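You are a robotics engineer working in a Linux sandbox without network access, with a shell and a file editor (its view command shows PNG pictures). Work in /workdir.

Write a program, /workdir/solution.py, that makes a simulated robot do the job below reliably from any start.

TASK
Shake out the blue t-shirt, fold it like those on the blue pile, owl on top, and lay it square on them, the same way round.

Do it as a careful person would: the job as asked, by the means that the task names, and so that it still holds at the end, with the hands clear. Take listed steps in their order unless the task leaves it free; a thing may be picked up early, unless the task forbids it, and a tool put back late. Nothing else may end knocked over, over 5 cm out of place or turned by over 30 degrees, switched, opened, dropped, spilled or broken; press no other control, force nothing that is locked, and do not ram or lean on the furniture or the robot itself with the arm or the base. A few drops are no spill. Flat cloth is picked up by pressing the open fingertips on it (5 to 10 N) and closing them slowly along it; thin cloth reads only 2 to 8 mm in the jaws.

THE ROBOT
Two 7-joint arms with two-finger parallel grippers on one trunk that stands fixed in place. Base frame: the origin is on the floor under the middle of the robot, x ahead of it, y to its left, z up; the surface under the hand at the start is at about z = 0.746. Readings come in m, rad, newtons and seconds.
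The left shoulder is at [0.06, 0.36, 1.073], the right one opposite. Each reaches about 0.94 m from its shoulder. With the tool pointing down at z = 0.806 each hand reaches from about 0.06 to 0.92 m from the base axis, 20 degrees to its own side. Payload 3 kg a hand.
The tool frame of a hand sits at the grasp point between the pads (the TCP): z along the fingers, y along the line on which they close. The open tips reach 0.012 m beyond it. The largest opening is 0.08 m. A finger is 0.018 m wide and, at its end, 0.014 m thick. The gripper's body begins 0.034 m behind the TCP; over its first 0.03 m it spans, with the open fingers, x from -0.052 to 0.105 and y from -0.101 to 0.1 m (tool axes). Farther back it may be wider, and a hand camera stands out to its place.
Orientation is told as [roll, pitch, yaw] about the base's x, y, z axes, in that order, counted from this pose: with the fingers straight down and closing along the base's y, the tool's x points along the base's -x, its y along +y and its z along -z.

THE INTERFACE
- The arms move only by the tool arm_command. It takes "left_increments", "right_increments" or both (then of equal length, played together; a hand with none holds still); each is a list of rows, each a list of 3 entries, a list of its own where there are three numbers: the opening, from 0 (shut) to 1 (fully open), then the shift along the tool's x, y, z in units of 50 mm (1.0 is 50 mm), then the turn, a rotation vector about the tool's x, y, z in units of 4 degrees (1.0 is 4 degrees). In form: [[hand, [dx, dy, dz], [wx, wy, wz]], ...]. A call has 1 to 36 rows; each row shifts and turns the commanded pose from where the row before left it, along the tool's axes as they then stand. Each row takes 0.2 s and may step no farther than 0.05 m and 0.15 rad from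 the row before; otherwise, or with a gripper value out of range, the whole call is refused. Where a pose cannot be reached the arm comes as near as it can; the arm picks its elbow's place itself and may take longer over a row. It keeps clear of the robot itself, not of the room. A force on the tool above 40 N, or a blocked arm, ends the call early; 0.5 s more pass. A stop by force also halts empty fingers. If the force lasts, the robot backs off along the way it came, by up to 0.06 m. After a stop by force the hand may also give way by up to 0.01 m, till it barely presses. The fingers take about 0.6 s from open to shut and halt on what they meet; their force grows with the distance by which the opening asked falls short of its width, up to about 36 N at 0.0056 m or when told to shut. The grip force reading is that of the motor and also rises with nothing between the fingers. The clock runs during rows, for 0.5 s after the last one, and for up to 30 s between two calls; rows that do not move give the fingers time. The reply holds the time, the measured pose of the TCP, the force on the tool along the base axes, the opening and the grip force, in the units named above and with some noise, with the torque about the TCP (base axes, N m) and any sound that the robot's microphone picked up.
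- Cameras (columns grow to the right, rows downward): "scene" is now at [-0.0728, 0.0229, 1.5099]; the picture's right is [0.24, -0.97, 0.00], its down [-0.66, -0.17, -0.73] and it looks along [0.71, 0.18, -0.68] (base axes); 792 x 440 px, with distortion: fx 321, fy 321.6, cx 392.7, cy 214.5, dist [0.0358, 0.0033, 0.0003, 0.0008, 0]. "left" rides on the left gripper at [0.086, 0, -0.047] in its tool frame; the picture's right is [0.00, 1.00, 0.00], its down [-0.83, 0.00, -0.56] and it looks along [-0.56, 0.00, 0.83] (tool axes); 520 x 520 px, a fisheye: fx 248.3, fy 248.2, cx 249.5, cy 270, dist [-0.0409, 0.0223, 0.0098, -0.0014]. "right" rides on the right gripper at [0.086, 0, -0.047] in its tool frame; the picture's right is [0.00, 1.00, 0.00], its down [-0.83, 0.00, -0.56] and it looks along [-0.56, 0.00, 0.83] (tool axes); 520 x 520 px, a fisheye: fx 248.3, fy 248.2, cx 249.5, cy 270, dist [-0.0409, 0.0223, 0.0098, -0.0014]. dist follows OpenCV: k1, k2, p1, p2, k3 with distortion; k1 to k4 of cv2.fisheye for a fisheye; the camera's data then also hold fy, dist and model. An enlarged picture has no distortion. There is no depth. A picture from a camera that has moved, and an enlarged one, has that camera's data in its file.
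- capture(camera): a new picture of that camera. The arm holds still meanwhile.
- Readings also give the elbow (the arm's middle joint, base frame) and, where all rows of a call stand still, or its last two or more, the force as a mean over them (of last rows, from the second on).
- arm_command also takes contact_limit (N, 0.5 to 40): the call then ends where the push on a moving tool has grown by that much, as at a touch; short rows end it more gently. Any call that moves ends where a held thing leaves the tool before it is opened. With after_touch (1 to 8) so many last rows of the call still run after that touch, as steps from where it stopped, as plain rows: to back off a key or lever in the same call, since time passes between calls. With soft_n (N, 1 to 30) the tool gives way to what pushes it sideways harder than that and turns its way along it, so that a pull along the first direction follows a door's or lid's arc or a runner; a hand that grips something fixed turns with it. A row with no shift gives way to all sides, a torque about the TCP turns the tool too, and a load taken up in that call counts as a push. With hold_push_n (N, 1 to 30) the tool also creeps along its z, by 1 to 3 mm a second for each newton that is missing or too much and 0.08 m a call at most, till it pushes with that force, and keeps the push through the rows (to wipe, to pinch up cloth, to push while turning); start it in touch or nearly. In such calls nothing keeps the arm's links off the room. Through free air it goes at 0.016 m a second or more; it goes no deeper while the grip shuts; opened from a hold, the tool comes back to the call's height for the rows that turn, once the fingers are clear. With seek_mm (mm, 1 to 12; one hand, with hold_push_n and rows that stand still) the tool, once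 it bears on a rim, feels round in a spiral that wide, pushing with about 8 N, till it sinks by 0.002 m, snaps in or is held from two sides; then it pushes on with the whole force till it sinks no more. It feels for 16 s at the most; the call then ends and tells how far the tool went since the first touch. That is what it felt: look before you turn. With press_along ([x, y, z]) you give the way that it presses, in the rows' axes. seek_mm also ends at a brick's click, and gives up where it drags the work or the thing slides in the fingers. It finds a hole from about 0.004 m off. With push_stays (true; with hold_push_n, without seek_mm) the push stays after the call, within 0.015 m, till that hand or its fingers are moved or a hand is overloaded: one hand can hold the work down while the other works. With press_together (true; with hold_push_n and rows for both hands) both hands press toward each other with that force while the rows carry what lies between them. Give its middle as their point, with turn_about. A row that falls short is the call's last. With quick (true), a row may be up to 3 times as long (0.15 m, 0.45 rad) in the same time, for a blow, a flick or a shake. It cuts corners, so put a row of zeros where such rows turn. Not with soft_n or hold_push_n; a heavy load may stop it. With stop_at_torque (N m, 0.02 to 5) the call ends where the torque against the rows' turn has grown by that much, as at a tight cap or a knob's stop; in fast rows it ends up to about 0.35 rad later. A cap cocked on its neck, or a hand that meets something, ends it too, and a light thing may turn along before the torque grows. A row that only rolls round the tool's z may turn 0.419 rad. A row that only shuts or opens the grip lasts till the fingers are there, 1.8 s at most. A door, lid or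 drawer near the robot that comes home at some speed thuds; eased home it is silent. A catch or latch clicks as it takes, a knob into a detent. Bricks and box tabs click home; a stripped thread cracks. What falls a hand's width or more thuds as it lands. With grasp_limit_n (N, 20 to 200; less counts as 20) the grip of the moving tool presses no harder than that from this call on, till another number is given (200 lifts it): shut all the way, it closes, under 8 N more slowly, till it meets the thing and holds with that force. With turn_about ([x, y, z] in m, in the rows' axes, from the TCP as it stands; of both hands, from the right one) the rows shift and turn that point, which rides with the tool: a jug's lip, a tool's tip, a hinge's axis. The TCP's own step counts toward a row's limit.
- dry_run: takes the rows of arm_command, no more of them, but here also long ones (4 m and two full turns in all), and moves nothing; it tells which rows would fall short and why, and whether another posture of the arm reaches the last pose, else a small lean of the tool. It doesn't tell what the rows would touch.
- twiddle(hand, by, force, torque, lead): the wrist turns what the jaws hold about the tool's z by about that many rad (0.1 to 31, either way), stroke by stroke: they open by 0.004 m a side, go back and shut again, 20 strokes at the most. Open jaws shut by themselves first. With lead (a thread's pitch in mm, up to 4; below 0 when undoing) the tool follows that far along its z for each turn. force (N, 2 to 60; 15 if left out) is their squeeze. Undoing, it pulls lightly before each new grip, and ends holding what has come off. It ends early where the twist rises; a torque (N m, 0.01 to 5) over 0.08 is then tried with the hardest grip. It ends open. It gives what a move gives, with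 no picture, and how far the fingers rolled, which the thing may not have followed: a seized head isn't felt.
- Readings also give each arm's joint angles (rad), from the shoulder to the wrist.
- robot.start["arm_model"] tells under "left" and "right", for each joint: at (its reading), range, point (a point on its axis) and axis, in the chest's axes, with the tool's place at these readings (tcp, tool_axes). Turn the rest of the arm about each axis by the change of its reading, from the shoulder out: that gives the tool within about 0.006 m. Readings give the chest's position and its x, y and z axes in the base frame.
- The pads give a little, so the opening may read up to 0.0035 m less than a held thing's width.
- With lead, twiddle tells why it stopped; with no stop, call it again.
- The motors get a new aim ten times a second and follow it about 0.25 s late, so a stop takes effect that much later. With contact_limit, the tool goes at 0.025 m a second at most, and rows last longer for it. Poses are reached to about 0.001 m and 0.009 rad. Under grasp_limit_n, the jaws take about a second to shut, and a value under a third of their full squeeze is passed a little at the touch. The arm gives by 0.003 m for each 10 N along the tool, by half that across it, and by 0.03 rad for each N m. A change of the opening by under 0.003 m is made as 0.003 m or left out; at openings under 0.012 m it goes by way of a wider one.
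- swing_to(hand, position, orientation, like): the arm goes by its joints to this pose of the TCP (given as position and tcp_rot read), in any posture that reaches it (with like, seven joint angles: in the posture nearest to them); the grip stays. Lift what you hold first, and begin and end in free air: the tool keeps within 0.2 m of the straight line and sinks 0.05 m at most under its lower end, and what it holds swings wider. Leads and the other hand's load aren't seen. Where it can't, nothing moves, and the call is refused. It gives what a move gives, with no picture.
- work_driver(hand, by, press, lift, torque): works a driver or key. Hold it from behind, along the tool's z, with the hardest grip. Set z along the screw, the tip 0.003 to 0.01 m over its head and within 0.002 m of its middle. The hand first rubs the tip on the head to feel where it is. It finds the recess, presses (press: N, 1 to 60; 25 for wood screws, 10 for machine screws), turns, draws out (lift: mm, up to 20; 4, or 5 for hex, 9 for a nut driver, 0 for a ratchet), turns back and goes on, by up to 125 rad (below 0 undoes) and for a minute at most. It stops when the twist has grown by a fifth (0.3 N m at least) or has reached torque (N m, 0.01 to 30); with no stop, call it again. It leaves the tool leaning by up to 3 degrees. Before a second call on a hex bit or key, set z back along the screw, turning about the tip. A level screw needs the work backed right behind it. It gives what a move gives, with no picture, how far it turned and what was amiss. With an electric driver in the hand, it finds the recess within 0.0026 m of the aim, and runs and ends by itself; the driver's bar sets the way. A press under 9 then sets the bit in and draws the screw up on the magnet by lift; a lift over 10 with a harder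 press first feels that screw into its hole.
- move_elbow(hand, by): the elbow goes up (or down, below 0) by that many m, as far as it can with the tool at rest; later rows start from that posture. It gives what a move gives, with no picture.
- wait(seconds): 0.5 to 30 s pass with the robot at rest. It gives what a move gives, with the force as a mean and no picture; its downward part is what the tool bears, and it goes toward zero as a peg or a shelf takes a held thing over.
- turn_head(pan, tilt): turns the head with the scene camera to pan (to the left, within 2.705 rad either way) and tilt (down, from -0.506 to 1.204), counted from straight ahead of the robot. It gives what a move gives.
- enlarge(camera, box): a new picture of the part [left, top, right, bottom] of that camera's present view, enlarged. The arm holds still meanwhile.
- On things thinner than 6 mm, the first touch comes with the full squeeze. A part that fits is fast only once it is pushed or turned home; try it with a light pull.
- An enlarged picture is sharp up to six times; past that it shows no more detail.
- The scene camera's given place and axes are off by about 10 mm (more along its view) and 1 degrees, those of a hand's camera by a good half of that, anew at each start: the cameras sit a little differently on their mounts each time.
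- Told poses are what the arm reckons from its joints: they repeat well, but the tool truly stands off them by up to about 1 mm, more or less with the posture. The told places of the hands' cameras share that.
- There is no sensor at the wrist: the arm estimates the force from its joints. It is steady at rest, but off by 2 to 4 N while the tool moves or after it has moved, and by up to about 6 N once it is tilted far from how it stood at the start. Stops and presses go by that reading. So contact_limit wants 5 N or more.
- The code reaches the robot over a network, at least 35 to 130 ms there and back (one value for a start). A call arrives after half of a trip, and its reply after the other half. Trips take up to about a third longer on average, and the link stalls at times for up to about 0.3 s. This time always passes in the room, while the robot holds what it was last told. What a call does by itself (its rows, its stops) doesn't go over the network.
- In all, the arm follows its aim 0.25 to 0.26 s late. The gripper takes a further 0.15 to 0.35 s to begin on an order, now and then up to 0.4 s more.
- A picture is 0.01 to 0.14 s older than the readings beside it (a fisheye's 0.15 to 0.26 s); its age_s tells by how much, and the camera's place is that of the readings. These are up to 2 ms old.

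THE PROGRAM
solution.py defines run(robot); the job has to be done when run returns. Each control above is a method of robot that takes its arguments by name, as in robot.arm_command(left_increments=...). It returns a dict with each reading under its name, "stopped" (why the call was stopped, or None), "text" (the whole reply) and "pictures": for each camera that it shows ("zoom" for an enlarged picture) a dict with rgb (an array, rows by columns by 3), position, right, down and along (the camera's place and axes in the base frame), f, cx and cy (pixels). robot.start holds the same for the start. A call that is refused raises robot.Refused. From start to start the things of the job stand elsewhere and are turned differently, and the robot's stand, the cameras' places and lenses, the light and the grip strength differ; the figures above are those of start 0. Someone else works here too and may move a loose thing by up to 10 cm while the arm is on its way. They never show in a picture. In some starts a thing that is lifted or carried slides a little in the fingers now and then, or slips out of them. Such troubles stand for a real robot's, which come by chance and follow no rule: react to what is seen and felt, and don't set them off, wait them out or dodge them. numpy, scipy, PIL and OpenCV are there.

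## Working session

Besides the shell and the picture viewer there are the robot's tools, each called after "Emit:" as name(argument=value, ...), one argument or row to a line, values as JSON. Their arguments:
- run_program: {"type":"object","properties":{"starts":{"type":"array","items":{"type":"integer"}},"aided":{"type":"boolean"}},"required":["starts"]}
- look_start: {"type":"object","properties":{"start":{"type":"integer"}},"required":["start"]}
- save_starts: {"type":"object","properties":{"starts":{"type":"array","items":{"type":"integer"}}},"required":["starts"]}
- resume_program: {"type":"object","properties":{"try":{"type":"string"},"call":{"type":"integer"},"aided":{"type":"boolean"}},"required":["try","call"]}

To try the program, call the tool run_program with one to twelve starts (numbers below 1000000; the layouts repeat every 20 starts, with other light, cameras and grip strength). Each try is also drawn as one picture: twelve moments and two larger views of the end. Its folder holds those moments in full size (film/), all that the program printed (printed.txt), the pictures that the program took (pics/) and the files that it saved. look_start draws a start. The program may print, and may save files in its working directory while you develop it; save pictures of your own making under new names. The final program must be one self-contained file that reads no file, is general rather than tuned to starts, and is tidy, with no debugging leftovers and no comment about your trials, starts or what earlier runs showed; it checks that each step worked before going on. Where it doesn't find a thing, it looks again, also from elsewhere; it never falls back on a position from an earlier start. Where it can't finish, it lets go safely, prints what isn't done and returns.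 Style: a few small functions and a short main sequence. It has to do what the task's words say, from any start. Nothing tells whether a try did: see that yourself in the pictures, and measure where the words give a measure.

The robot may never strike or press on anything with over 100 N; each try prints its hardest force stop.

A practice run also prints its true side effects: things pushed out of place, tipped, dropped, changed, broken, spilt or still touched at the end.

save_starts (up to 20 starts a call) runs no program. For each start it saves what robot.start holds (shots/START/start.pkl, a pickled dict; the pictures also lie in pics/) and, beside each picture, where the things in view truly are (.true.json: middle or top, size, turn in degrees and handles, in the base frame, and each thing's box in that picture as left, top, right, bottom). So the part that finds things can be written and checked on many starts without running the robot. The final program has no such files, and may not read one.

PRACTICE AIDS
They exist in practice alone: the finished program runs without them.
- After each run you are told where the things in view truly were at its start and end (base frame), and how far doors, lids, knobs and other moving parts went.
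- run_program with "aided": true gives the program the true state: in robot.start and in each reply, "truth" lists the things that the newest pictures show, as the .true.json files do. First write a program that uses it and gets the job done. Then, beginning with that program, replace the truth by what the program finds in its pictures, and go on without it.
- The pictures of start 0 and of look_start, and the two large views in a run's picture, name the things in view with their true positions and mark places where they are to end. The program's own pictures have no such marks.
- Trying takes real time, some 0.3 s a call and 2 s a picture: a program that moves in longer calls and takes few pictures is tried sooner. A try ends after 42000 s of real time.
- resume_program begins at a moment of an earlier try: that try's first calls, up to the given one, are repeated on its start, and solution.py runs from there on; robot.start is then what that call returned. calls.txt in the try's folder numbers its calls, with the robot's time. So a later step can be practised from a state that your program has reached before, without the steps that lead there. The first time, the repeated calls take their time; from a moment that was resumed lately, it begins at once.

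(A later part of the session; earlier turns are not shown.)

```bash
cd /workdir; wc solution.py; python -c "import ast;ast.parse(open('solution.py').read());print('ok')"; ls runs | tail -5; cat solution.py
```

```text
  884  5127 41441 solution.py
ok
057_start211
057_start213
057_start215
057_start217
057_start219
"""Shakes out the blue t-shirt, folds it like those on the pile and lays it on them."""

import cv2
import numpy as np
from scipy import ndimage, optimize
from scipy.spatial import cKDTree
from scipy.spatial.transform import Rotation as Rot

HANDS = ("left", "right")
SIDE = {"left": 1, "right": -1}
DOWN = np.diag([-1.0, 1.0, -1.0])
FULL_OPENING = 0.08
TIP = 0.012


# ---------------------------------------------------------------- the arms

def other(hand):
    return HANDS[hand == "left"]


def unit(v):
    v = np.asarray(v, float)
    return v / max(np.linalg.norm(v), 1e-9)


def heading(v):
    return np.arctan2(v[1], v[0])


def along(angle):
    return np.array([np.cos(angle), np.sin(angle)])


def wrap(angle, middle=0.0, period=2 * np.pi):
    return (angle - middle + period / 2) % period + middle - period / 2


def pose(xy, z, yaw=0.0, lean=(0.0, 0.0)):
    """A tool pose as one vector; lean is the angle by which the fingers point along x and y."""
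    return np.array([xy[0], xy[1], z, yaw, lean[0], lean[1]], float)


def at_height(p, z):
    return np.r_[p[:2], z, p[3:]]


def axes(p):
    return (Rot.from_rotvec([p[5], -p[4], 0]) * Rot.from_rotvec([0, 0, p[3]])).as_matrix() @ DOWN


class Arms:
    """Moves the hands through poses in the base frame and keeps the newest readings."""

    def __init__(self, robot):
        self.robot, self.state = robot, dict(robot.start)
        chest = np.array(self.state["chest position"])
        self.shoulder = {h: chest + self.state["arm_model"][h]["point"][0] for h in HANDS}
        self.opening = {h: min(self.width(h), FULL_OPENING) if self.width(h) > 0.02 else 0.0 for h in HANDS}

    def call(self, name, **arguments):
        reply = getattr(self.robot, name)(**arguments)
        self.state.update(reply)
        return reply

    def width(self, hand):
        return self.state[hand + "_grip_width"]

    def azimuth(self, hand, xy):
        return heading(np.asarray(xy)[:2] - self.shoulder[hand][:2])

    def easy_yaw(self, hand, xy):
        """The middle of the wrist's range of turn at this place."""
        return self.azimuth(hand, xy) - 0.785 * SIDE[hand]

    def at(self, hand):
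        position = self.state[hand + "_position"]
        turn = Rot.from_euler("xyz", self.state[hand + "_tcp_rot"])
        fingers = turn.apply([0, 0, -1])
        lean = unit(fingers[:2]) * np.arccos(np.clip(-fingers[2], -1, 1))
        yaw = heading((Rot.from_rotvec([-lean[1], lean[0], 0]) * turn).apply([1, 0, 0]))
        return pose(position, position[2], wrap(yaw, self.easy_yaw(hand, position)), lean)

    def stretch(self, hand, p):
        """Distance from the shoulder to the wrist in this pose."""
        fingers = axes(p)[:, 2]
        out = np.append(along(self.azimuth(hand, p)), 0)
        wrist = p[:3] - 0.207 * fingers - 0.088 * unit(out - fingers * (out @ fingers))
        return np.linalg.norm(wrist - self.shoulder[hand])

    def reachable(self, hand, p):
        """The pose, leaning just as far as the arm's length demands."""
        p = np.array(p, float)
        for _ in range(60):
            length = self.stretch(hand, p)
            if 0.225 <= length <= 0.70:
                break
            p[4:] += 0.01 * along(self.azimuth(hand, p)) * (1 if length > 0.70 else -1)
        return p

    def send(self, tracks, **options):
        """One call of rows: for each hand a list of (pose, opening)."""
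        increments = {}
        for hand, track in tracks.items():
            rows, last = increments.setdefault(hand + "_increments", []), self.at(hand)
            for p, opening in track:
                back = axes(last).T
                shift = back @ (p - last)[:3] / 0.05
                turn = Rot.from_matrix(back @ axes(p)).as_rotvec(degrees=True) / 4
                rows.append([float(opening / FULL_OPENING), shift.tolist(), turn.tolist()])
                last, self.opening[hand] = p, opening
        return not self.call("arm_command", **increments, **options)["stopped"]

    def gap(self, hand, p):
        return np.linalg.norm((self.at(hand) - p) * [1, 1, 1, 0.15, 0.15, 0.15])

    def untwist(self, hand):
        """Brings the upper arm, which drifts round in time, back upright; the tool stays where it is."""
        for _ in range(3):
            angles = np.array(self.state[hand + "_joint angles"])
            if abs(angles[2]) < 0.7:
                return
            upright = [-SIDE[hand] * self.azimuth(hand, self.at(hand)), 0, 0]
            angles[[0, 2, 4]] += (upright - angles[[0, 2, 4]]) * min(1.4 / abs(angles[2]), 1)
            try:
                self.call("swing_to", hand=hand, position=self.state[hand + "_position"],
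                          orientation=self.state[hand + "_tcp_rot"], like=angles.tolist())
            except self.robot.Refused:
                return

    def move(self, ways, opening=None, step=0.048, rest=0, gently=False, **options):
        """Takes each hand through its list of poses, all hands in step. False if they didn't get there."""
        for _ in range(3):
            tracks, legs = self.plan(ways, opening, step, rest, gently)
            for first in range(0, max(len(legs) - 1, 1), 35):
                part = {h: track[first:first + 36] for h, track in tracks.items()}
                if not self.send(part, **options):
                    return False
                gaps = np.max([[self.gap(h, p) for p, _ in track] for h, track in part.items()], axis=0)
                if gaps[-1] > 0.012:
                    break
            else:
                return True
            ways = {h: way[legs[first + gaps.argmin()]:] for h, way in ways.items()}
            for hand in ways:
                self.call("move_elbow", hand=hand, by=0.3)
        return False

    def plan(self, ways, opening, step, rest, gently):
        """Cuts the ways into rows; also tells to which leg of the ways each row belongs."""
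        last, tracks, legs = {h: self.at(h) for h in ways}, {h: [] for h in ways}, []
        for k, goals in enumerate(zip(*ways.values())):
            shifts = {h: self.reachable(h, goal) - last[h] for h, goal in zip(ways, goals)}
            lengths = [max(np.linalg.norm(d[:3]) / step, np.linalg.norm(d[3:]) / 0.135) for d in shifts.values()]
            rows = int(np.ceil(max(1, *lengths)))
            shares = np.linspace(0, 1, rows + 1)[1:]
            if gently:
                shares = (1 - np.cos(np.linspace(0, np.pi, max(int(1.6 * rows) + 2, 9))[1:])) / 2
            for hand, shift in shifts.items():
                tracks[hand] += [(last[hand] + share * shift, opening or self.opening[hand]) for share in shares]
                last[hand] = last[hand] + shift
            legs += [k] * len(shares)
        return {h: track + track[-1:] * rest for h, track in tracks.items()}, legs + legs[-1:] * rest

    def grip(self, hands, opening, rows=1, **options):
        return self.send({h: [(self.at(h), opening)] * rows for h in hands}, **options)

    def press(self, hands, force=7):
        """Sinks the open fingers until they bear on what is under them."""
        for _ in range(6):
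            self.grip(hands, self.opening[hands[0]], 5, hold_push_n=force)
            if all(force - 2 < self.state[h + "_force"][2] < force + 8 for h in hands):
                return

    def sweep(self, hands, opening, inward):
        """Changes the opening slowly, with the finger on the inward side standing still."""
        start = max(self.width(hands[0]), 0.01)
        return self.send({h: [(self.at(h) + np.r_[inward * (start - gap) / 2, 0, 0, 0, 0], gap)
                              for gap in np.linspace(start, opening, 8)[1:]] for h in hands})

    def holds(self, hand):
        return self.opening[hand] == 0 and 0.001 < self.width(hand) < 0.02

    def capture(self, camera):
        return self.call("capture", camera=camera)["pictures"][camera]


# ---------------------------------------------------------------- cameras

class Camera:
    """A picture of a hand's fisheye; mount (turn and shift) corrects the told place."""

    def __init__(self, picture, mount=np.zeros(6)):
        self.picture = picture
        told = np.array([picture[k] for k in ("right", "down", "along")]).T
        self.axes = told @ Rot.from_rotvec(mount[:3]).as_matrix()
        self.position = np.array(picture["position"]) + told @ mount[3:]

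    def rays(self, xy, z):
        points = np.concatenate([xy, np.full(np.shape(xy)[:-1] + (1,), z)], -1)
        return (points - self.position) @ self.axes

    def ground(self, rays, z):
        rays = rays @ self.axes.T
        return self.position[:2] + rays[..., :2] * (z - self.position[2]) / rays[..., 2:]

    def sample(self, xy, z):
        """Colours at these places of a level plane, and where the hand doesn't hide them."""
        x, y, depth = np.moveaxis(self.rays(xy, z), -1, 0)
        k, radius = self.picture["dist"], np.hypot(x, y) + 1e-9
        angle = np.arctan2(radius, depth)
        scale = angle * np.polyval([k[3], k[2], k[1], k[0], 1], angle ** 2) / radius
        u, v = x * scale, y * scale
        columns = (self.picture["f"] * u + self.picture["cx"]).astype("f4")
        rows = (self.picture["fy"] * v + self.picture["cy"]).astype("f4")
        rgb = cv2.remap(self.picture["rgb"].astype("f4"), columns, rows, cv2.INTER_LINEAR)
        return rgb, (angle < 1.0) & ((v < 0.27) | ((v < 0.7) & (abs(u) < 0.3)))


class TopView:
    """A level square of the table as seen from straight above; rows run along x, columns along y."""

    def __init__(self, camera, middle, half, z, cell=0.0015):
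        self.camera, self.z, self.cell = camera, z, cell
        self.corner = np.asarray(middle, float)[:2] - half
        steps = np.arange(0, 2 * half, cell)
        self.xy = self.corner + np.stack(np.meshgrid(steps, steps, indexing="ij"), -1)
        self.rgb, self.seen = camera.sample(self.xy, z)
        red, green, blue = np.moveaxis(np.log(cv2.GaussianBlur(self.rgb, (0, 0), 0.7) + 4), -1, 0)
        greenish = self.seen & (green - red > 0.2) & (green - blue > 0.05)
        tints = np.stack([blue - green, red - green], -1)
        blueness, redness = np.moveaxis(tints - np.median(tints[greenish], 0), -1, 0)
        glaring = blue > np.log(240)
        self.mat = self.seen & (abs(blueness) < 0.2) & (redness < 0.3) & ~glaring
        self.blue = self.seen & ((blueness > 0.27) | glaring) & (blue - red > 0.15)
        self.pink = self.seen & (blueness > 0.17) & (red - green > 0.2)
        printed = self.blue | self.pink
        self.cloth = printed | ndimage.binary_closing(printed, np.ones((3, 3)), round(0.009 / cell)) & (redness > 0.3)

    def place(self, cells):
        return self.corner + self.cell * np.asarray(cells, float)

    def patches(self, mask, least_area):
        """The mask's connected patches with their holes filled, the largest first."""
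        mask = ndimage.binary_opening(ndimage.binary_closing(mask, iterations=2), iterations=2)
        labels, count = ndimage.label(ndimage.binary_fill_holes(mask))
        found = [labels == i for i in np.flatnonzero(np.bincount(labels.ravel()) * self.cell ** 2 > least_area) if i]
        return sorted(found, key=np.sum, reverse=True)

    def grid_lines(self):
        light = np.log(self.rgb[..., 0] + 4)
        return cv2.GaussianBlur(light, (0, 0), 0.003 / self.cell) - cv2.GaussianBlur(light, (0, 0), 0.008 / self.cell)


def grid_matches(first, second, size=64, search=14):
    """Pairs of places at which two top views show the same bit of the mat's grid."""
    lines = first.grid_lines(), second.grid_lines()
    clear = ndimage.binary_erosion(ndimage.binary_closing(first.mat & second.mat, iterations=2), iterations=6)
    pairs = []
    for r, c in np.mgrid[search:len(clear) - size - search:24, search:len(clear) - size - search:24].reshape(2, -1).T:
        if not clear[r:r + size, c:c + size].all():
            continue
        window = lines[1][r - search:r + size + search, c - search:c + size + search]
        score = cv2.matchTemplate(window, lines[0][r:r + size, c:c + size], cv2.TM_CCOEFF_NORMED)
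        i, j = np.unravel_index(score.argmax(), score.shape)
        if score[i, j] > 0.5 and 0 < min(i, j) and max(i, j) < 2 * search:
            peak = [k + (a - c2) / (2 * (a - 2 * b + c2))
                    for k, (a, b, c2) in ((i, score[i - 1:i + 2, j]), (j, score[i, j - 1:j + 2]))]
            middle = np.array([r, c]) + size / 2
            pairs.append([first.place(middle), first.place(middle + peak - search)])
    return np.array(pairs).reshape(-1, 2, 2)


def fit_mount(pictures, middle, z):
    """The camera's true seat on the hand: the one with which all pictures agree on the mat."""
    mount = np.zeros(6)
    for _ in range(3):
        views = [TopView(Camera(p, mount), middle, 0.2, z) for p in pictures]
        links = []
        for i, j in zip(*np.triu_indices(len(views), 1)):
            pairs = grid_matches(views[i], views[j])
            links.append([(pictures[k], views[k].camera.rays(pairs[:, n], z)) for n, k in enumerate((i, j))])

        def misfit(m):
            gaps = [np.subtract(*(Camera(p, m).ground(rays, z) for p, rays in link)).ravel() for link in links]
            return np.concatenate(gaps + [0.03 * m])

        mount = optimize.least_squares(misfit, mount, loss="cauchy", f_scale=0.001 if mount.any() else 0.004).x
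    return mount


# ---------------------------------------------------------------- the table

class Trouble(Exception):
    """A step didn't work."""


class Miss(Trouble):
    """A hand didn't get to its place or didn't catch the cloth, which still lies as before."""


class Frame:
    """Axes on the table: u ahead along the heading, v to the left of it."""

    def __init__(self, origin, angle):
        self.origin, self.angle = np.asarray(origin, float), angle
        self.axes = np.array([along(angle), along(angle + np.pi / 2)])

    def __call__(self, u, v):
        return self.origin + np.stack(np.broadcast_arrays(u, v), -1) @ self.axes

    def local(self, xy):
        return (np.asarray(xy)[..., :2] - self.origin) @ self.axes.T


class Cloth:
    """A blue patch in a top view."""

    def __init__(self, view, patch):
        self.view, self.patch = view, patch
        contours, _ = cv2.findContours(patch.astype("u1"), cv2.RETR_EXTERNAL, cv2.CHAIN_APPROX_NONE)
        self.outline = view.place(max(contours, key=len)[:, 0, ::-1])
        self.inside = view.xy[patch]
        self.middle, self.area = self.inside.mean(0), patch.sum() * view.cell ** 2
        self.owl = view.xy[patch & ndimage.binary_opening(view.pink)]
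        self.shows_owl = len(self.owl) * view.cell ** 2 > 0.0008
        self.whole = not (patch & ~ndimage.binary_erosion(view.seen, iterations=3)).any()

    def rectangle(self, angle):
        """The tightest rectangle, as a frame at its middle that heads about along angle, and its size."""
< truncated lines 339-575 >
...tween), 0) / 2
    arms.move({h: [arms.at(h) + np.r_[away + share * SIDE[h] * apart, z, 0, 0, 0]
                   for share, z in ((0, 0.005), (0, 0.06), (1, 0.11))] for h in hands})


def let_go(table):
    """Sets down whatever the hands hold and lifts them off it."""
    arms = table.arms
    lowered = {h: [at_height(arms.at(h), min(arms.at(h)[2], table.z + 0.09))] for h in HANDS if arms.holds(h)}
    if lowered:
        arms.move(lowered, step=0.03)
    release(table, HANDS)


def patiently(step, table, *arguments):
    """Runs a step, and again from its first look if the fingers miss."""
    for _ in range(3):
        try:
            return step(table, *arguments)
        except Miss as miss:
            trouble = miss
            let_go(table)
    raise Trouble(str(trouble))


def arc(start, end, height, rest, tilt, roundness=1.0):
    """Places, heights and leans on the way that turns cloth over from start to end."""
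    return [(start + (end - start) * (1 - np.cos(t)) / 2, height * np.sin(t) ** roundness + rest * t / np.pi,
             -np.sign(end - start) * tilt * t / np.pi) for t in np.linspace(0, np.pi, 10)[1:]]


# ---------------------------------------------------------------- shaking out

def work_frame(table):
    """Where the collar is to lie and which way the hem, so that both hands reach all of the shirt."""
    collar = np.array([max(table.front + 0.06, 0.345), max(table.right + 0.22, 0.0)])
    reach = np.linalg.norm(collar + [0.39, -0.07] - table.arms.shoulder["right"][:2])
    return Frame(collar, -np.clip((reach - 0.79) / 0.27, 0, 0.2))


def fetch(table, cloth, spot, out):
    """The left hand brings an end of the heap within reach of the right one."""
    arms = table.arms
    away = spot - arms.shoulder["right"][:2]
    goal = spot - unit(away) * max(np.linalg.norm(away) - 0.76, 0.06)
    yaw, turn = wrap(out, arms.easy_yaw("left", spot), np.pi), wrap(heading(goal - cloth.middle) - out)
    table.clear("right")
    pinch(table, {"left": pose(spot, table.z + 0.01, yaw)})
    carry(table, [{"left": pose(spot + 0.005 * along(out), table.z + 0.04, yaw)},
                  {"left": pose((spot + goal) / 2 + 0.01 * along(out), table.z + 0.04, yaw + turn / 2)},
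                  {"left": pose(goal, table.z + 0.022, yaw + turn)}])
    release(table, ["left"])


def take_sleeves(table, frame):
    """Lifts the shirt by the ends of its sleeves; gives half the span to which it may be stretched."""
    arms = table.arms
    cloth = table.shirt(0.33)
    ends = sleeve_ends(cloth, frame)
    leftward = ends[1] - cloth.middle
    for fetched in range(4):
        right, left = map(cloth.grip_at, ends)
        out = heading(ends[0] - ends[1])
        if np.linalg.norm(right - arms.shoulder["right"][:2]) < 0.8:
            break
        if fetched == 3:
            raise Trouble("the shirt lies out of the right hand's reach")
        fetch(table, cloth, right, out)
        cloth = table.shirt(0.33)
        end = cloth.outermost(leftward)
        ends = max(cloth.outline, key=lambda p: np.linalg.norm(p - end)), end
    spots = {"right": pose(right, table.z + 0.01, wrap(out + np.pi, arms.easy_yaw("right", right))),
             "left": pose(left, table.z + 0.01, wrap(out, arms.easy_yaw("left", left)))}
    arms.move({h: [p + np.r_[-SIDE[h] * 0.08 * along(out), 0.21, 0, 0, 0]] for h, p in spots.items()})
    pinch(table, spots)
    half = min(np.linalg.norm(left - right) / 2, 0.2) if cloth.area > 0.06 else 0.2
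    outward = np.clip(half - np.linalg.norm(left - right) / 2, 0, 0.04) * along(out)
    carry(table, [{h: arms.at(h) + np.r_[-SIDE[h] * outward, 0.15, 0, 0, 0] for h in HANDS}])
    return half


def shake(table, frame):
    """Shakes the shirt by its sleeves and lays it down towards the robot."""
    half = take_sleeves(table, frame)
    carry(table, [pair(table, frame, 0.3, half, 0.4)], gently=True)
    shakes = np.repeat([(0.32, 0.51), (0.28, 0.38), (0.32, 0.51), (0.3, 0.38)], 2, axis=0)
    carry(table, [pair(table, frame, u, half, height) for u, height in shakes], quick=True, step=0.145)
    way_down = (0.39, 0.34), (0.06, 0.02)
    carry(table, [pair(table, frame, u, half + 0.005, height) for u, height in way_down], gently=True)
    release(table, HANDS, 0.05)
    table.near = frame(0.2, 0)


def spread(table, frame):
    """Lifts the shirt by the corners of its hem and draws it out flat, swaying it to free the sleeves."""
    cloth = table.shirt()
    left, right = hem_corners(cloth, frame.angle)
    hem, half = Frame((left + right) / 2, heading(left - right) - np.pi / 2), np.linalg.norm(left - right) / 2 - 0.015
    pinch(table, pair(table, hem, -0.01, half, -0.002))
    half = np.clip(WIDTH / 2 - 0.015, half, half + 0.01)
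    carry(table, [pair(table, frame, u, half, height) for u, height in ((0.28, 0.12), (0.12, 0.3))])
    carry(table, [pair(table, frame, -0.04, half, 0.44)], gently=True)
    sway = min(frame.local(table.pile.origin)[1] - 0.35, 0.12)
    way = [(0.02, 0, 0.28), (0.04, sway, 0.27), (0.08, -0.07, 0.26), (0.14, 0.05, 0.24),
           (0.3, 0, 0.12), (0.395, 0, 0.012)]
    carry(table, [pair(table, Frame(frame(0, v), frame.angle), u, half, height) for u, v, height in way], step=0.035)
    release(table, HANDS)
    table.near = frame(0.2, 0)


def shake_out(table):
    """Leaves the shirt lying flat and face down, with the collar nearest."""
    frame = work_frame(table)
    for allowed in (0.012, 0.012, 0.012, 0.014, 0.016, 0.02):
        patiently(shake, table, frame)
        patiently(spread, table, frame)
        cloth = table.shirt()
        table.collar, misfit = locate(cloth, frame, [WIDTH / 2 + 0.003, -WIDTH / 2 - 0.003])
        if misfit < allowed and not cloth.shows_owl:
            return
    raise Trouble("the shirt doesn't lie flat on its face")


# ---------------------------------------------------------------- folding

def flip(table, spot, crease, height, shift=0.0):
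    """Turns the cloth at spot over the line v = crease, and by shift along it."""
    arms, frame = table.arms, table.collar
    u, v = frame.local(spot)
    hand = min(HANDS, key=lambda h: np.linalg.norm(spot - arms.shoulder[h][:2]) - 0.02 * SIDE[h])
    yaw = wrap(frame.angle, arms.easy_yaw(hand, spot), np.pi)
    table.clear(other(hand))
    pinch(table, {hand: pose(spot, table.z + 0.014, yaw)}, 0.035)
    slant = shift / (2 * (v - crease))
    carry(table, [{hand: pose(frame(u + slant * (v - w), w), table.z + TIP + z, yaw, lean * frame.axes[1])}
                  for w, z, lean in arc(v, 2 * crease - v, height, 0.018, 0.35)])
    release(table, [hand], 0.04)


def fold_side(table, side, opposite):
    """Turns in the sleeve and the hem's corner of one side; the other side's edge lies at v = opposite."""
    half = table.pile_size[1] / 2
    crease = half + (0.006 if side > 0 else 0.001)
    for _ in range(5):
        cloth = table.shirt()
        table.collar = locate(cloth, table.collar, [opposite])[0]
        u, out = (table.collar.local(cloth.outline) * [1, side]).T
        wide = out > half + 0.016
        if not wide.any():
            return
        sleeve = (out[u < 0.2] > half + 0.043).any()
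        zone = u < 0.2 if sleeve else u > 0.36 if wide[u > 0.36].any() else wide
        spot = cloth.grip_at(np.median(cloth.outline[zone & (out > out[zone].max() - 0.004)], axis=0))
        if sleeve:
            flip(table, spot, side * crease, 0.55 * (side * table.collar.local(spot)[1] - crease))
        else:
            flip(table, spot, side * (half - 0.012), 0.07, 0.01)
    raise Trouble("a side of the shirt didn't stay folded")


def fold_across(table):
    """Rolls the strip's shoulders over on its hem, low enough for the sleeves to stay inside."""
    cloth = table.shirt()
    frame = locate(cloth, table.collar, np.array([0.48, -0.48]) * table.pile_size[1])[0]
    near, far = (frame(u, cloth.edges(frame, 1, u, 0.03).mean()) for u in (0.07, 0.35))
    frame = Frame(near - 0.07 * unit(far - near), heading(far - near))
    grips = {h: cloth.edges(frame, 0, SIDE[h] * 0.074, 0.003)[0] + 0.027 for h in HANDS}
    approach(table, frame, 0.22)
    pinch(table, {h: pair(table, frame, grips[h], 0.071, 0.002, 0.05, 0.15)[h] for h in HANDS})
    crease = table.pile_size[0] + 0.002
    arcs = [[pair(table, frame, u, 0.071, height, lean, 0.15)[h]
             for u, height, lean in arc(grips[h], 2 * crease - grips[h], 0.06, 0.068, 0.5, 0.6)] for h in HANDS]
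    carry(table, [dict(zip(HANDS, poses)) for poses in zip(*arcs)])
    release(table, HANDS, 0.04, away=0.03 * frame.axes[0])
    table.near = frame(0.31, 0)


def packet(table):
    """The folded shirt as it lies on the mat, its frame and its size."""
    cloth = table.shirt(0.3, 0.016)
    if not cloth.shows_owl or cloth.squareness() < 0.75:
        raise Trouble("the folded shirt isn't square with its owl on top")
    return cloth, *cloth.rectangle(heading(cloth.middle - cloth.owl.mean(0)))


def pull_near(table):
    """Draws the folded shirt by the corners of its fold into line with the pile, which smooths it."""
    _, frame, size = packet(table)
    turn = np.clip(wrap(table.pile.angle - frame.angle), -0.6, 0.6)
    goal = Frame([table.pile.origin[0] + 0.01, max(table.right + 0.12, 0.1)], frame.angle + turn)
    u, half = 0.016 - size[0] / 2, max(size[1] / 2 - 0.022, 0.068)
    approach(table, frame, 0)
    pinch(table, pair(table, frame, u, half, 0.008, 0, 0.15), 0.055)
    carry(table, [pair(table, frame, u, half, 0.02, 0, 0.15), pair(table, goal, u, half, 0.015, 0, 0.15)], step=0.03)
    release(table, HANDS, 0.055)
    table.near = goal.origin


def open_collar(table):
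    """Brushes the collar open if it lies turned back, which leaves the shirt short above the owl."""
    wanted = table.pile_size[0] / 2 - table.pile.local(table.owl)[0]
    for allowed in (0.027, 0.032, 0.036):
        cloth, frame, size = packet(table)
        owl = Frame(cloth.owl.mean(0), frame.angle)
        if np.mean([cloth.edges(owl, 0, v, 0.01)[1] for v in (-0.05, 0.05)]) > wanted - allowed:
            return
        way = (-0.01, 0.1), (-0.01, 0.04), (size[0] / 2 + 0.02, 0.04), (size[0] / 2 + 0.02, 0.1)
        poses = [pose(frame(u, 0), table.z + TIP + z, frame.angle, 0.3 * frame.axes[0]) for u, z in way]
        table.arms.move({"left": poses}, 0.06, step=0.025)
    raise Trouble("the collar doesn't show")


def fold(table):
    """Folds the sides in and the shoulders over, so that the owl comes to lie on top."""
    patiently(fold_side, table, 1, -WIDTH / 2 - 0.002)
    patiently(fold_side, table, -1, table.pile_size[1] / 2 - 0.004)
    patiently(fold_across, table)
    patiently(pull_near, table)
    patiently(open_collar, table)


# ---------------------------------------------------------------- stacking

def lay_on_pile(table):
    """Scoops up the folded shirt's left edge and draws it over the pile, slowly enough to leave that in place."""
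    def hand(on, v, z, lean=-0.12):
        return {"left": pose(on(u, v), z + TIP, on.angle, lean * on.axes[1])}

    table.measure_pile()
    cloth, frame, size = packet(table)
    pile, top, side = Frame(table.pile(0.005, 0), table.pile.angle + 0.025), table.top, -table.pile_size[1] / 2
    u = 0.103 - size[0] / 2
    inner = cloth.edges(frame, 1, u)[1] - 0.052
    pinch(table, hand(frame, inner + 0.035, table.z + 0.006), 0.068, -frame.axes[1])
    carry(table, [hand(frame, inner + 0.01, table.z + 0.04), hand(pile, side - 0.13, table.z + 0.04)], step=0.025)
    way = hand(pile, side - 0.04, top + 0.068), hand(pile, 0, top + 0.08), hand(pile, inner + 0.015, top + 0.012, 0)
    carry(table, way, step=0.005)
    release(table, ["left"], 0.068, -pile.axes[1])


def overhang(table):
    """The pile from above, and how far each point of its outline lies beyond each of its former edges."""
    cloth = table.stack(table.top + 0.015)
    places = table.pile.local(cloth.outline)
    over = np.c_[places, -places] - np.tile(table.pile_size, 2) / 2 - 0.003
    return cloth, over


def tuck(table, cloth, over):
    """Pushes the part that stands out most back over the pile."""
    side = over.max(0).argmax()
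    depth, out = over[:, side].max(), along(table.pile.angle + side * np.pi / 2)
    spot = (cloth.outline - over[:, side, None] * out)[over[:, side] > depth - 0.008].mean(0)
    yaw = wrap(heading(-out), table.arms.easy_yaw("left", spot))
    way = [(depth + 0.03, 0.08), (depth + 0.03, -0.015), (0.018, 0.002), (0.009 - min(depth, 0.02), 0.007),
           (0.03, 0.02), (0.03, 0.08)]
    poses = [pose(spot + gap * out, table.top + TIP + z, yaw, -0.3 * out) for gap, z in way]
    table.arms.move({"left": poses[:1]}, 0.04)
    table.arms.move({"left": poses[1:]}, step=0.012)


def pat(table):
    """Pats the top shirt down along both of its side folds."""
    spots = [(-0.075, -0.02), (-0.025, -0.02), (0.025, -0.02), (0.03, 0.025), (-0.02, 0.025), (-0.07, 0.025)]
    way = [pose(table.pile(*spot), table.top + TIP + z, table.pile.angle)
           for spot in spots for z in (0.06, 0.014, 0.06)]
    table.arms.move({"left": way[:1]}, FULL_OPENING)
    table.arms.move({"left": way[1:]}, step=0.02)


def square_up(table):
    """Tidies the shirt on the pile and checks how it lies there."""
    before = np.inf
    for _ in range(3):
        cloth, over = overhang(table)
        if not 0.011 < over.max() < before - 0.002:
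            break
        tuck(table, cloth, over)
        before = over.max()
    pat(table)
    aslant = table.stack(table.top + 0.015, -0.14)
    cloth, over = overhang(table)
    owl = owl_place(aslant, cloth)
    if owl[2] < table.top + 0.006:
        raise Trouble("the shirt isn't on the pile")
    if over.max() > 0.018 or (abs(table.pile.local(owl) - table.pile.local(table.owl)) > [0.04, 0.025]).any():
        raise Trouble("the shirt doesn't lie square on the pile")
    print(f"The shirt lies on the pile, owl on top, at most {1000 * max(over.max(), 0):.0f} mm over its edges.")


# ---------------------------------------------------------------- the job

JOB = (("finding the shirt and the pile", [Table.explore], 2),
       ("shaking out and folding the shirt", [shake_out, fold], 3),
       ("laying the shirt on the pile", [lay_on_pile], 4),
       ("squaring the shirt up", [square_up], 1))


def attempt(table, steps, tries):
    """Runs the steps in turn, all over again after a trouble; gives the last trouble if it never works."""
    for _ in range(tries):
        try:
            for step in steps:
                step(table)
            return None
        except (Trouble, table.arms.robot.Refused) as error:
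            trouble = error
            let_go(table)
    return trouble


def run(robot):
    table = Table(Arms(robot))
    for done, (_, steps, tries) in enumerate(JOB):
        trouble = attempt(table, steps, tries)
        if trouble:
            print(f"Not done: {', '.join(name for name, _, _ in JOB[done:])} ({trouble}).")
            return
```

```bash
cd /workdir; sed -n 337,580p solution.py
```

```text
        """Where the cloth begins and ends along an axis of the frame, in a band that crosses the other one."""
        places = frame.local(self.inside)
        band = places[abs(places[:, 1 - axis] - at) < half, axis]
        if not len(band):
            raise Trouble("the shirt doesn't lie as it should")
        return np.array([band.min(), band.max()])

    def outermost(self, direction):
        return self.outline[np.argmax(self.outline @ direction)]

    def grip_at(self, tip):
        """A place just inside a tip of the outline."""
        return self.inside[np.linalg.norm(self.inside - tip, axis=1) < 0.028].mean(0)

    def squareness(self):
        return self.area / np.prod(self.rectangle(0)[1])


def eye(xy, z, yaw=0.0, tilt=0.3):
    """A pose from which the hand's camera looks down on xy."""
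    return pose(xy, z, yaw, -tilt * along(yaw))


def owl_place(first, second):
    """The point where the lines of sight to the owl meet, from two views of the same cloth."""
    eyes = [cloth.view.camera.position for cloth in (first, second)]
    rays = [np.r_[cloth.owl.mean(0), cloth.view.z] - at for cloth, at in zip((first, second), eyes)]
    return eyes[0] + rays[0] * np.linalg.lstsq(np.c_[rays[0], -rays[1]], eyes[1] - eyes[0], rcond=None)[0][0]


class Table:
    """What the hands' cameras and fingers have found out about the work place."""

    def __init__(self, arms):
        self.arms, self.mounts = arms, {h: np.zeros(6) for h in HANDS}
        self.z, self.right = 0.746, 0.0

    def explore(self):
        self.survey()
        self.feel_mat()
        for hand in HANDS:
            self.calibrate(hand)
        self.measure_pile()

    def clear(self, hand):
        """Takes a hand up and out of the way, to its own side."""
        p = self.arms.at(hand)
        aside = [0.42, self.right + (0.72 if hand == "left" else -0.25)]
        aside[1] = SIDE[hand] * max(SIDE[hand] * aside[1], 0.35)
        if np.linalg.norm(p[:2] - aside) > 0.05:
            self.arms.move({hand: [at_height(p, max(p[2], self.z + 0.16)), pose(aside, self.z + 0.3)]})
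            self.arms.untwist(hand)
        if np.linalg.norm(self.arms.at(hand)[:2] - aside) > 0.15:
            raise Miss(f"the {hand} hand didn't get out of the way")

    def picture(self, hand, p):
        now = self.arms.at(hand)
        self.arms.move({hand: [at_height(now, max(now[2], self.z + 0.12)), p]}, FULL_OPENING, rest=1)
        return self.arms.capture(hand)

    def view(self, hand, p, middle, half, z, cell=0.0015):
        view = TopView(Camera(self.picture(hand, p), self.mounts[hand]), middle, half, z, cell)
        self.arms.untwist(hand)
        return view

    def cloths(self, view):
        on_mat = (view.xy[..., 0] > self.front - 0.012) & (view.xy[..., 1] > self.right - 0.055)
        return [Cloth(view, patch) for patch in view.patches(view.cloth & on_mat, 0.008)]

    def survey(self):
        """Finds the mat's front and right edges, the pile and the shirt, from one place after another."""
        self.arms.move({"right": [pose([0.45, -0.5], self.z + 0.35)]})
        for y in (0.33, 0.1, 0.55, 0.22, 0.44):
            view = self.view("left", eye([0.56, y], self.z + 0.5), [0.6, y], 0.8, self.z, 0.003)
            for mat in view.patches(view.mat, 0.2)[:1]:
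                self.front, self.right = np.percentile(view.xy[mat], 0.5, axis=0)
                self.bare = np.array([self.front + 0.18, self.right + 0.25])
                beside = view.xy[view.seen & (abs(view.xy[..., 0] - self.front - 0.15) < 0.05)]
                cloths = sorted(self.cloths(view), key=Cloth.squareness)
                if len(cloths) > 1 and cloths[-1].squareness() > 0.82 and beside[:, 1].min() < self.right - 0.03:
                    self.pile = Frame(cloths.pop().middle, 0.0)
                    self.near = max(cloths, key=lambda c: c.area).middle
                    return
        raise Trouble("the mat with the shirt and the pile wasn't found")

    def feel_mat(self):
        """Measures the mat's height with the fingertips."""
        spot = self.bare + [0, 0.08]
        self.arms.move({"left": [pose(spot, self.z + 0.1), pose(spot, self.z + 0.03)]}, 0.04)
        for _ in range(4):
            creep = [(self.arms.at("left") - [0, 0, 0.0004 * row, 0, 0, 0], 0.04) for row in range(1, 37)]
            if not self.arms.send({"left": creep}, contact_limit=6):
                self.z = self.arms.at("left")[2] - TIP
                return
        raise Trouble("the mat wasn't felt")

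    def calibrate(self, hand):
        self.clear(other(hand))
        views = (0.06, 0.31, 0, 0.3), (0.03, 0.13, 0, 0.1), (0.03, 0.21, -1.1, 0.4), (0.03, 0.21, -2.4, 0.2)
        poses = [eye(self.bare + ahead * along(SIDE[hand] * yaw), self.z + height, SIDE[hand] * yaw, tilt)
                 for ahead, height, yaw, tilt in views]
        self.mounts[hand] = fit_mount([self.picture(hand, p) for p in poses], self.bare, self.z)

    def look(self, what, near, height, z, wanted, aside=0.0):
        """Looks at a cloth from above; again, and from elsewhere, until all of it is in view."""
        for attempt in range(5):
            hand = "left" if near[1] > -0.02 else "right"
            self.clear(other(hand))
            view = self.view(hand, eye(near + [0.06, aside], self.z + height + 0.03 * attempt), near, 0.36, z)
            found = list(filter(wanted, self.cloths(view)))
            if found:
                cloth = min(found, key=lambda c: np.linalg.norm(c.middle - near))
                if cloth.whole and np.linalg.norm(cloth.middle - near) < 0.09:
                    return cloth
            near = cloth.middle if found else self.bare + [0.1, (0.0, 0.25, 0.45, -0.15, 0.0)[attempt]]
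        raise Trouble(what + " wasn't found")

    def shirt(self, height=0.4, thick=0.005):
        cloth = self.look("the shirt", self.near, height, self.z + thick,
                          lambda c: np.linalg.norm(c.inside - self.pile.origin, axis=1).min() > 0.04)
        self.near = cloth.middle
        return cloth

    def stack(self, z, aside=0.0):
        return self.look("the pile", self.pile.origin, 0.36, z,
                         lambda c: c.shows_owl and np.linalg.norm(c.middle - self.pile.origin) < 0.2, aside)

    def measure_pile(self):
        """Finds the pile's height and size, and its frame, which heads from the owl to the collar."""
        self.top = owl_place(self.stack(self.z + 0.03, -0.14), self.stack(self.z + 0.03))[2] + 0.003
        cloth = self.stack(self.top - 0.011)
        self.owl = cloth.owl.mean(0)
        self.pile, self.pile_size = cloth.rectangle(heading(cloth.middle - self.owl))


# ---------------------------------------------------------------- the shirt's shape

WIDTH = 0.31
HALF_COLLAR = np.array([(0.018, 0.072), (0.012, 0.061), (0.0, 0.053), (0.006, 0.03), (0.009, 0.01)])
COLLAR = np.concatenate([HALF_COLLAR, HALF_COLLAR * [1, -1]])


def contour(edges):
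    """Points of the flat shirt's outline, with u from the collar: the collar, and side edges at these v."""
    return np.concatenate([COLLAR] + [np.c_[np.linspace(0.22, 0.38, 6), np.full(6, v)] for v in edges])


def locate(cloth, guess, edges):
    """The frame at the collar of the shirt whose side edges lie at these v, and the outline's worst misfit."""
    tree, model, best = cKDTree(cloth.outline), contour(edges), np.r_[guess.origin, guess.angle]
    for reach in (0.04, 0.012, 0.003):
        tries = best + np.mgrid[-1:1:11j, -1:1:11j, -3:3:11j].reshape(3, -1).T * reach
        gaps = tree.query([Frame(t[:2], t[2])(*model.T) for t in tries])[0]
        index = np.argmin((np.minimum(gaps, 0.012) ** 1.5).sum(1))
        best = tries[index]
    return Frame(best[:2], best[2]), gaps[index].max()


def hem_corners(cloth, angle):
    """The left and right corner of the square end that points about along angle."""
    best, found = 0.9, None
    for turn in angle + np.arange(-0.9, 0.9, 0.02):
        u, v = Frame(cloth.middle, turn).local(cloth.inside[::3]).T
        band = v[u > u.max() - 0.12]
        fill = 3 * len(band) * cloth.view.cell ** 2 / (0.12 * np.ptp(band))
        if fill > best and abs(np.ptp(band) - WIDTH) < 0.035:
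            best, found = fill, turn
    if found is None:
        raise Trouble("the hem didn't fall open")
    return [cloth.outermost(along(found + SIDE[h] * np.pi / 4)) for h in HANDS]


def sleeve_ends(cloth, frame):
    """The right and left sleeve's end: out to the sides of an opened shirt, or the far ends of a heap."""
    if cloth.area > 0.06:
        return [cloth.outermost(frame.axes.T @ [-0.3, side]) for side in (-1, 1)]
    hull = cv2.convexHull(cloth.outline.astype("f4"))[:, 0].astype(float)
    gaps = np.linalg.norm(hull[:, None] - hull, axis=-1)
    return sorted(hull[list(np.unravel_index(gaps.argmax(), gaps.shape))], key=lambda p: p[1] - 0.5 * p[0])


# ---------------------------------------------------------------- handling cloth

def pair(table, frame, u, half, height, lean=0.0, splay=0.0, turn=np.pi / 2):
    """Poses for both hands side by side, closing along u; splay keeps their wrists apart."""
    return {h: pose(frame(u, SIDE[h] * half), table.z + TIP + height, frame.angle - SIDE[h] * turn,
                    frame.axes.T @ [lean, -SIDE[h] * splay]) for h in HANDS}


def approach(table, frame, u):
    """Brings both hands over the shirt, well apart."""
    table.arms.move({h: [p] for h, p in pair(table, frame, u, 0.2, 0.22, turn=1.0).items()})
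    for hand in HANDS:
        table.arms.untwist(hand)


def pinch(table, spots, opening=0.045, inward=None):
    """Presses the open fingers on the cloth and closes them; with inward, the outer one sweeps an edge in."""
    arms, hands = table.arms, list(spots)
    ways = {h: [at_height(arms.at(h), max(arms.at(h)[2], table.z + 0.14)), at_height(p, table.z + 0.15),
                at_height(p, p[2] + 0.03), at_height(p, p[2] + 0.01)] for h, p in spots.items()}
    if not arms.move(ways, opening):
        raise Miss("the hands didn't get to the shirt")
    arms.press(hands)
    if inward is not None:
        arms.move({h: [at_height(arms.at(h), max(arms.at(h)[2], p[2]))] for h, p in spots.items()})
        arms.sweep(hands, 0.014, inward)
    arms.grip(hands, 0.0)
    if not all(map(arms.holds, hands)):
        raise Miss("the fingers didn't catch the cloth")


def carry(table, way, **options):
    """Takes the held cloth through a list of poses, each given for every holding hand."""
    hands = list(way[0])
    arrived = table.arms.move({h: [p[h] for p in way] for h in hands}, **options)
    if not all(map(table.arms.holds, hands)):
        raise Trouble("the shirt slipped out of the fingers")
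    if not arrived:
        raise Trouble("the hands didn't get through with the shirt")


def release(table, hands, opening=0.045, inward=None, away=(0.0, 0.0)):
    """Opens the fingers, draws them away level and lifts them; two hands also make room for each other."""
    arms = table.arms
    if inward is None:
        arms.grip(hands, opening)
    else:
        arms.sweep(hands, opening, inward)
    between = (arms.at(hands[0]) - arms.at(hands[-1]))[:2]
    apart = unit(between) * max(0.3 - np.linalg.norm(between), 0) / 2
    arms.move({h: [arms.at(h) + np.r_[away + share * SIDE[h] * apart, z, 0, 0, 0]
                   for share, z in ((0, 0.005), (0, 0.06), (1, 0.11))] for h in hands})


def let_go(table):
    """Sets down whatever the hands hold and lifts them off it."""
    arms = table.arms
    lowered = {h: [at_height(arms.at(h), min(arms.at(h)[2], table.z + 0.09))] for h in HANDS if arms.holds(h)}
    if lowered:
        arms.move(lowered, step=0.03)
    release(table, HANDS)
```

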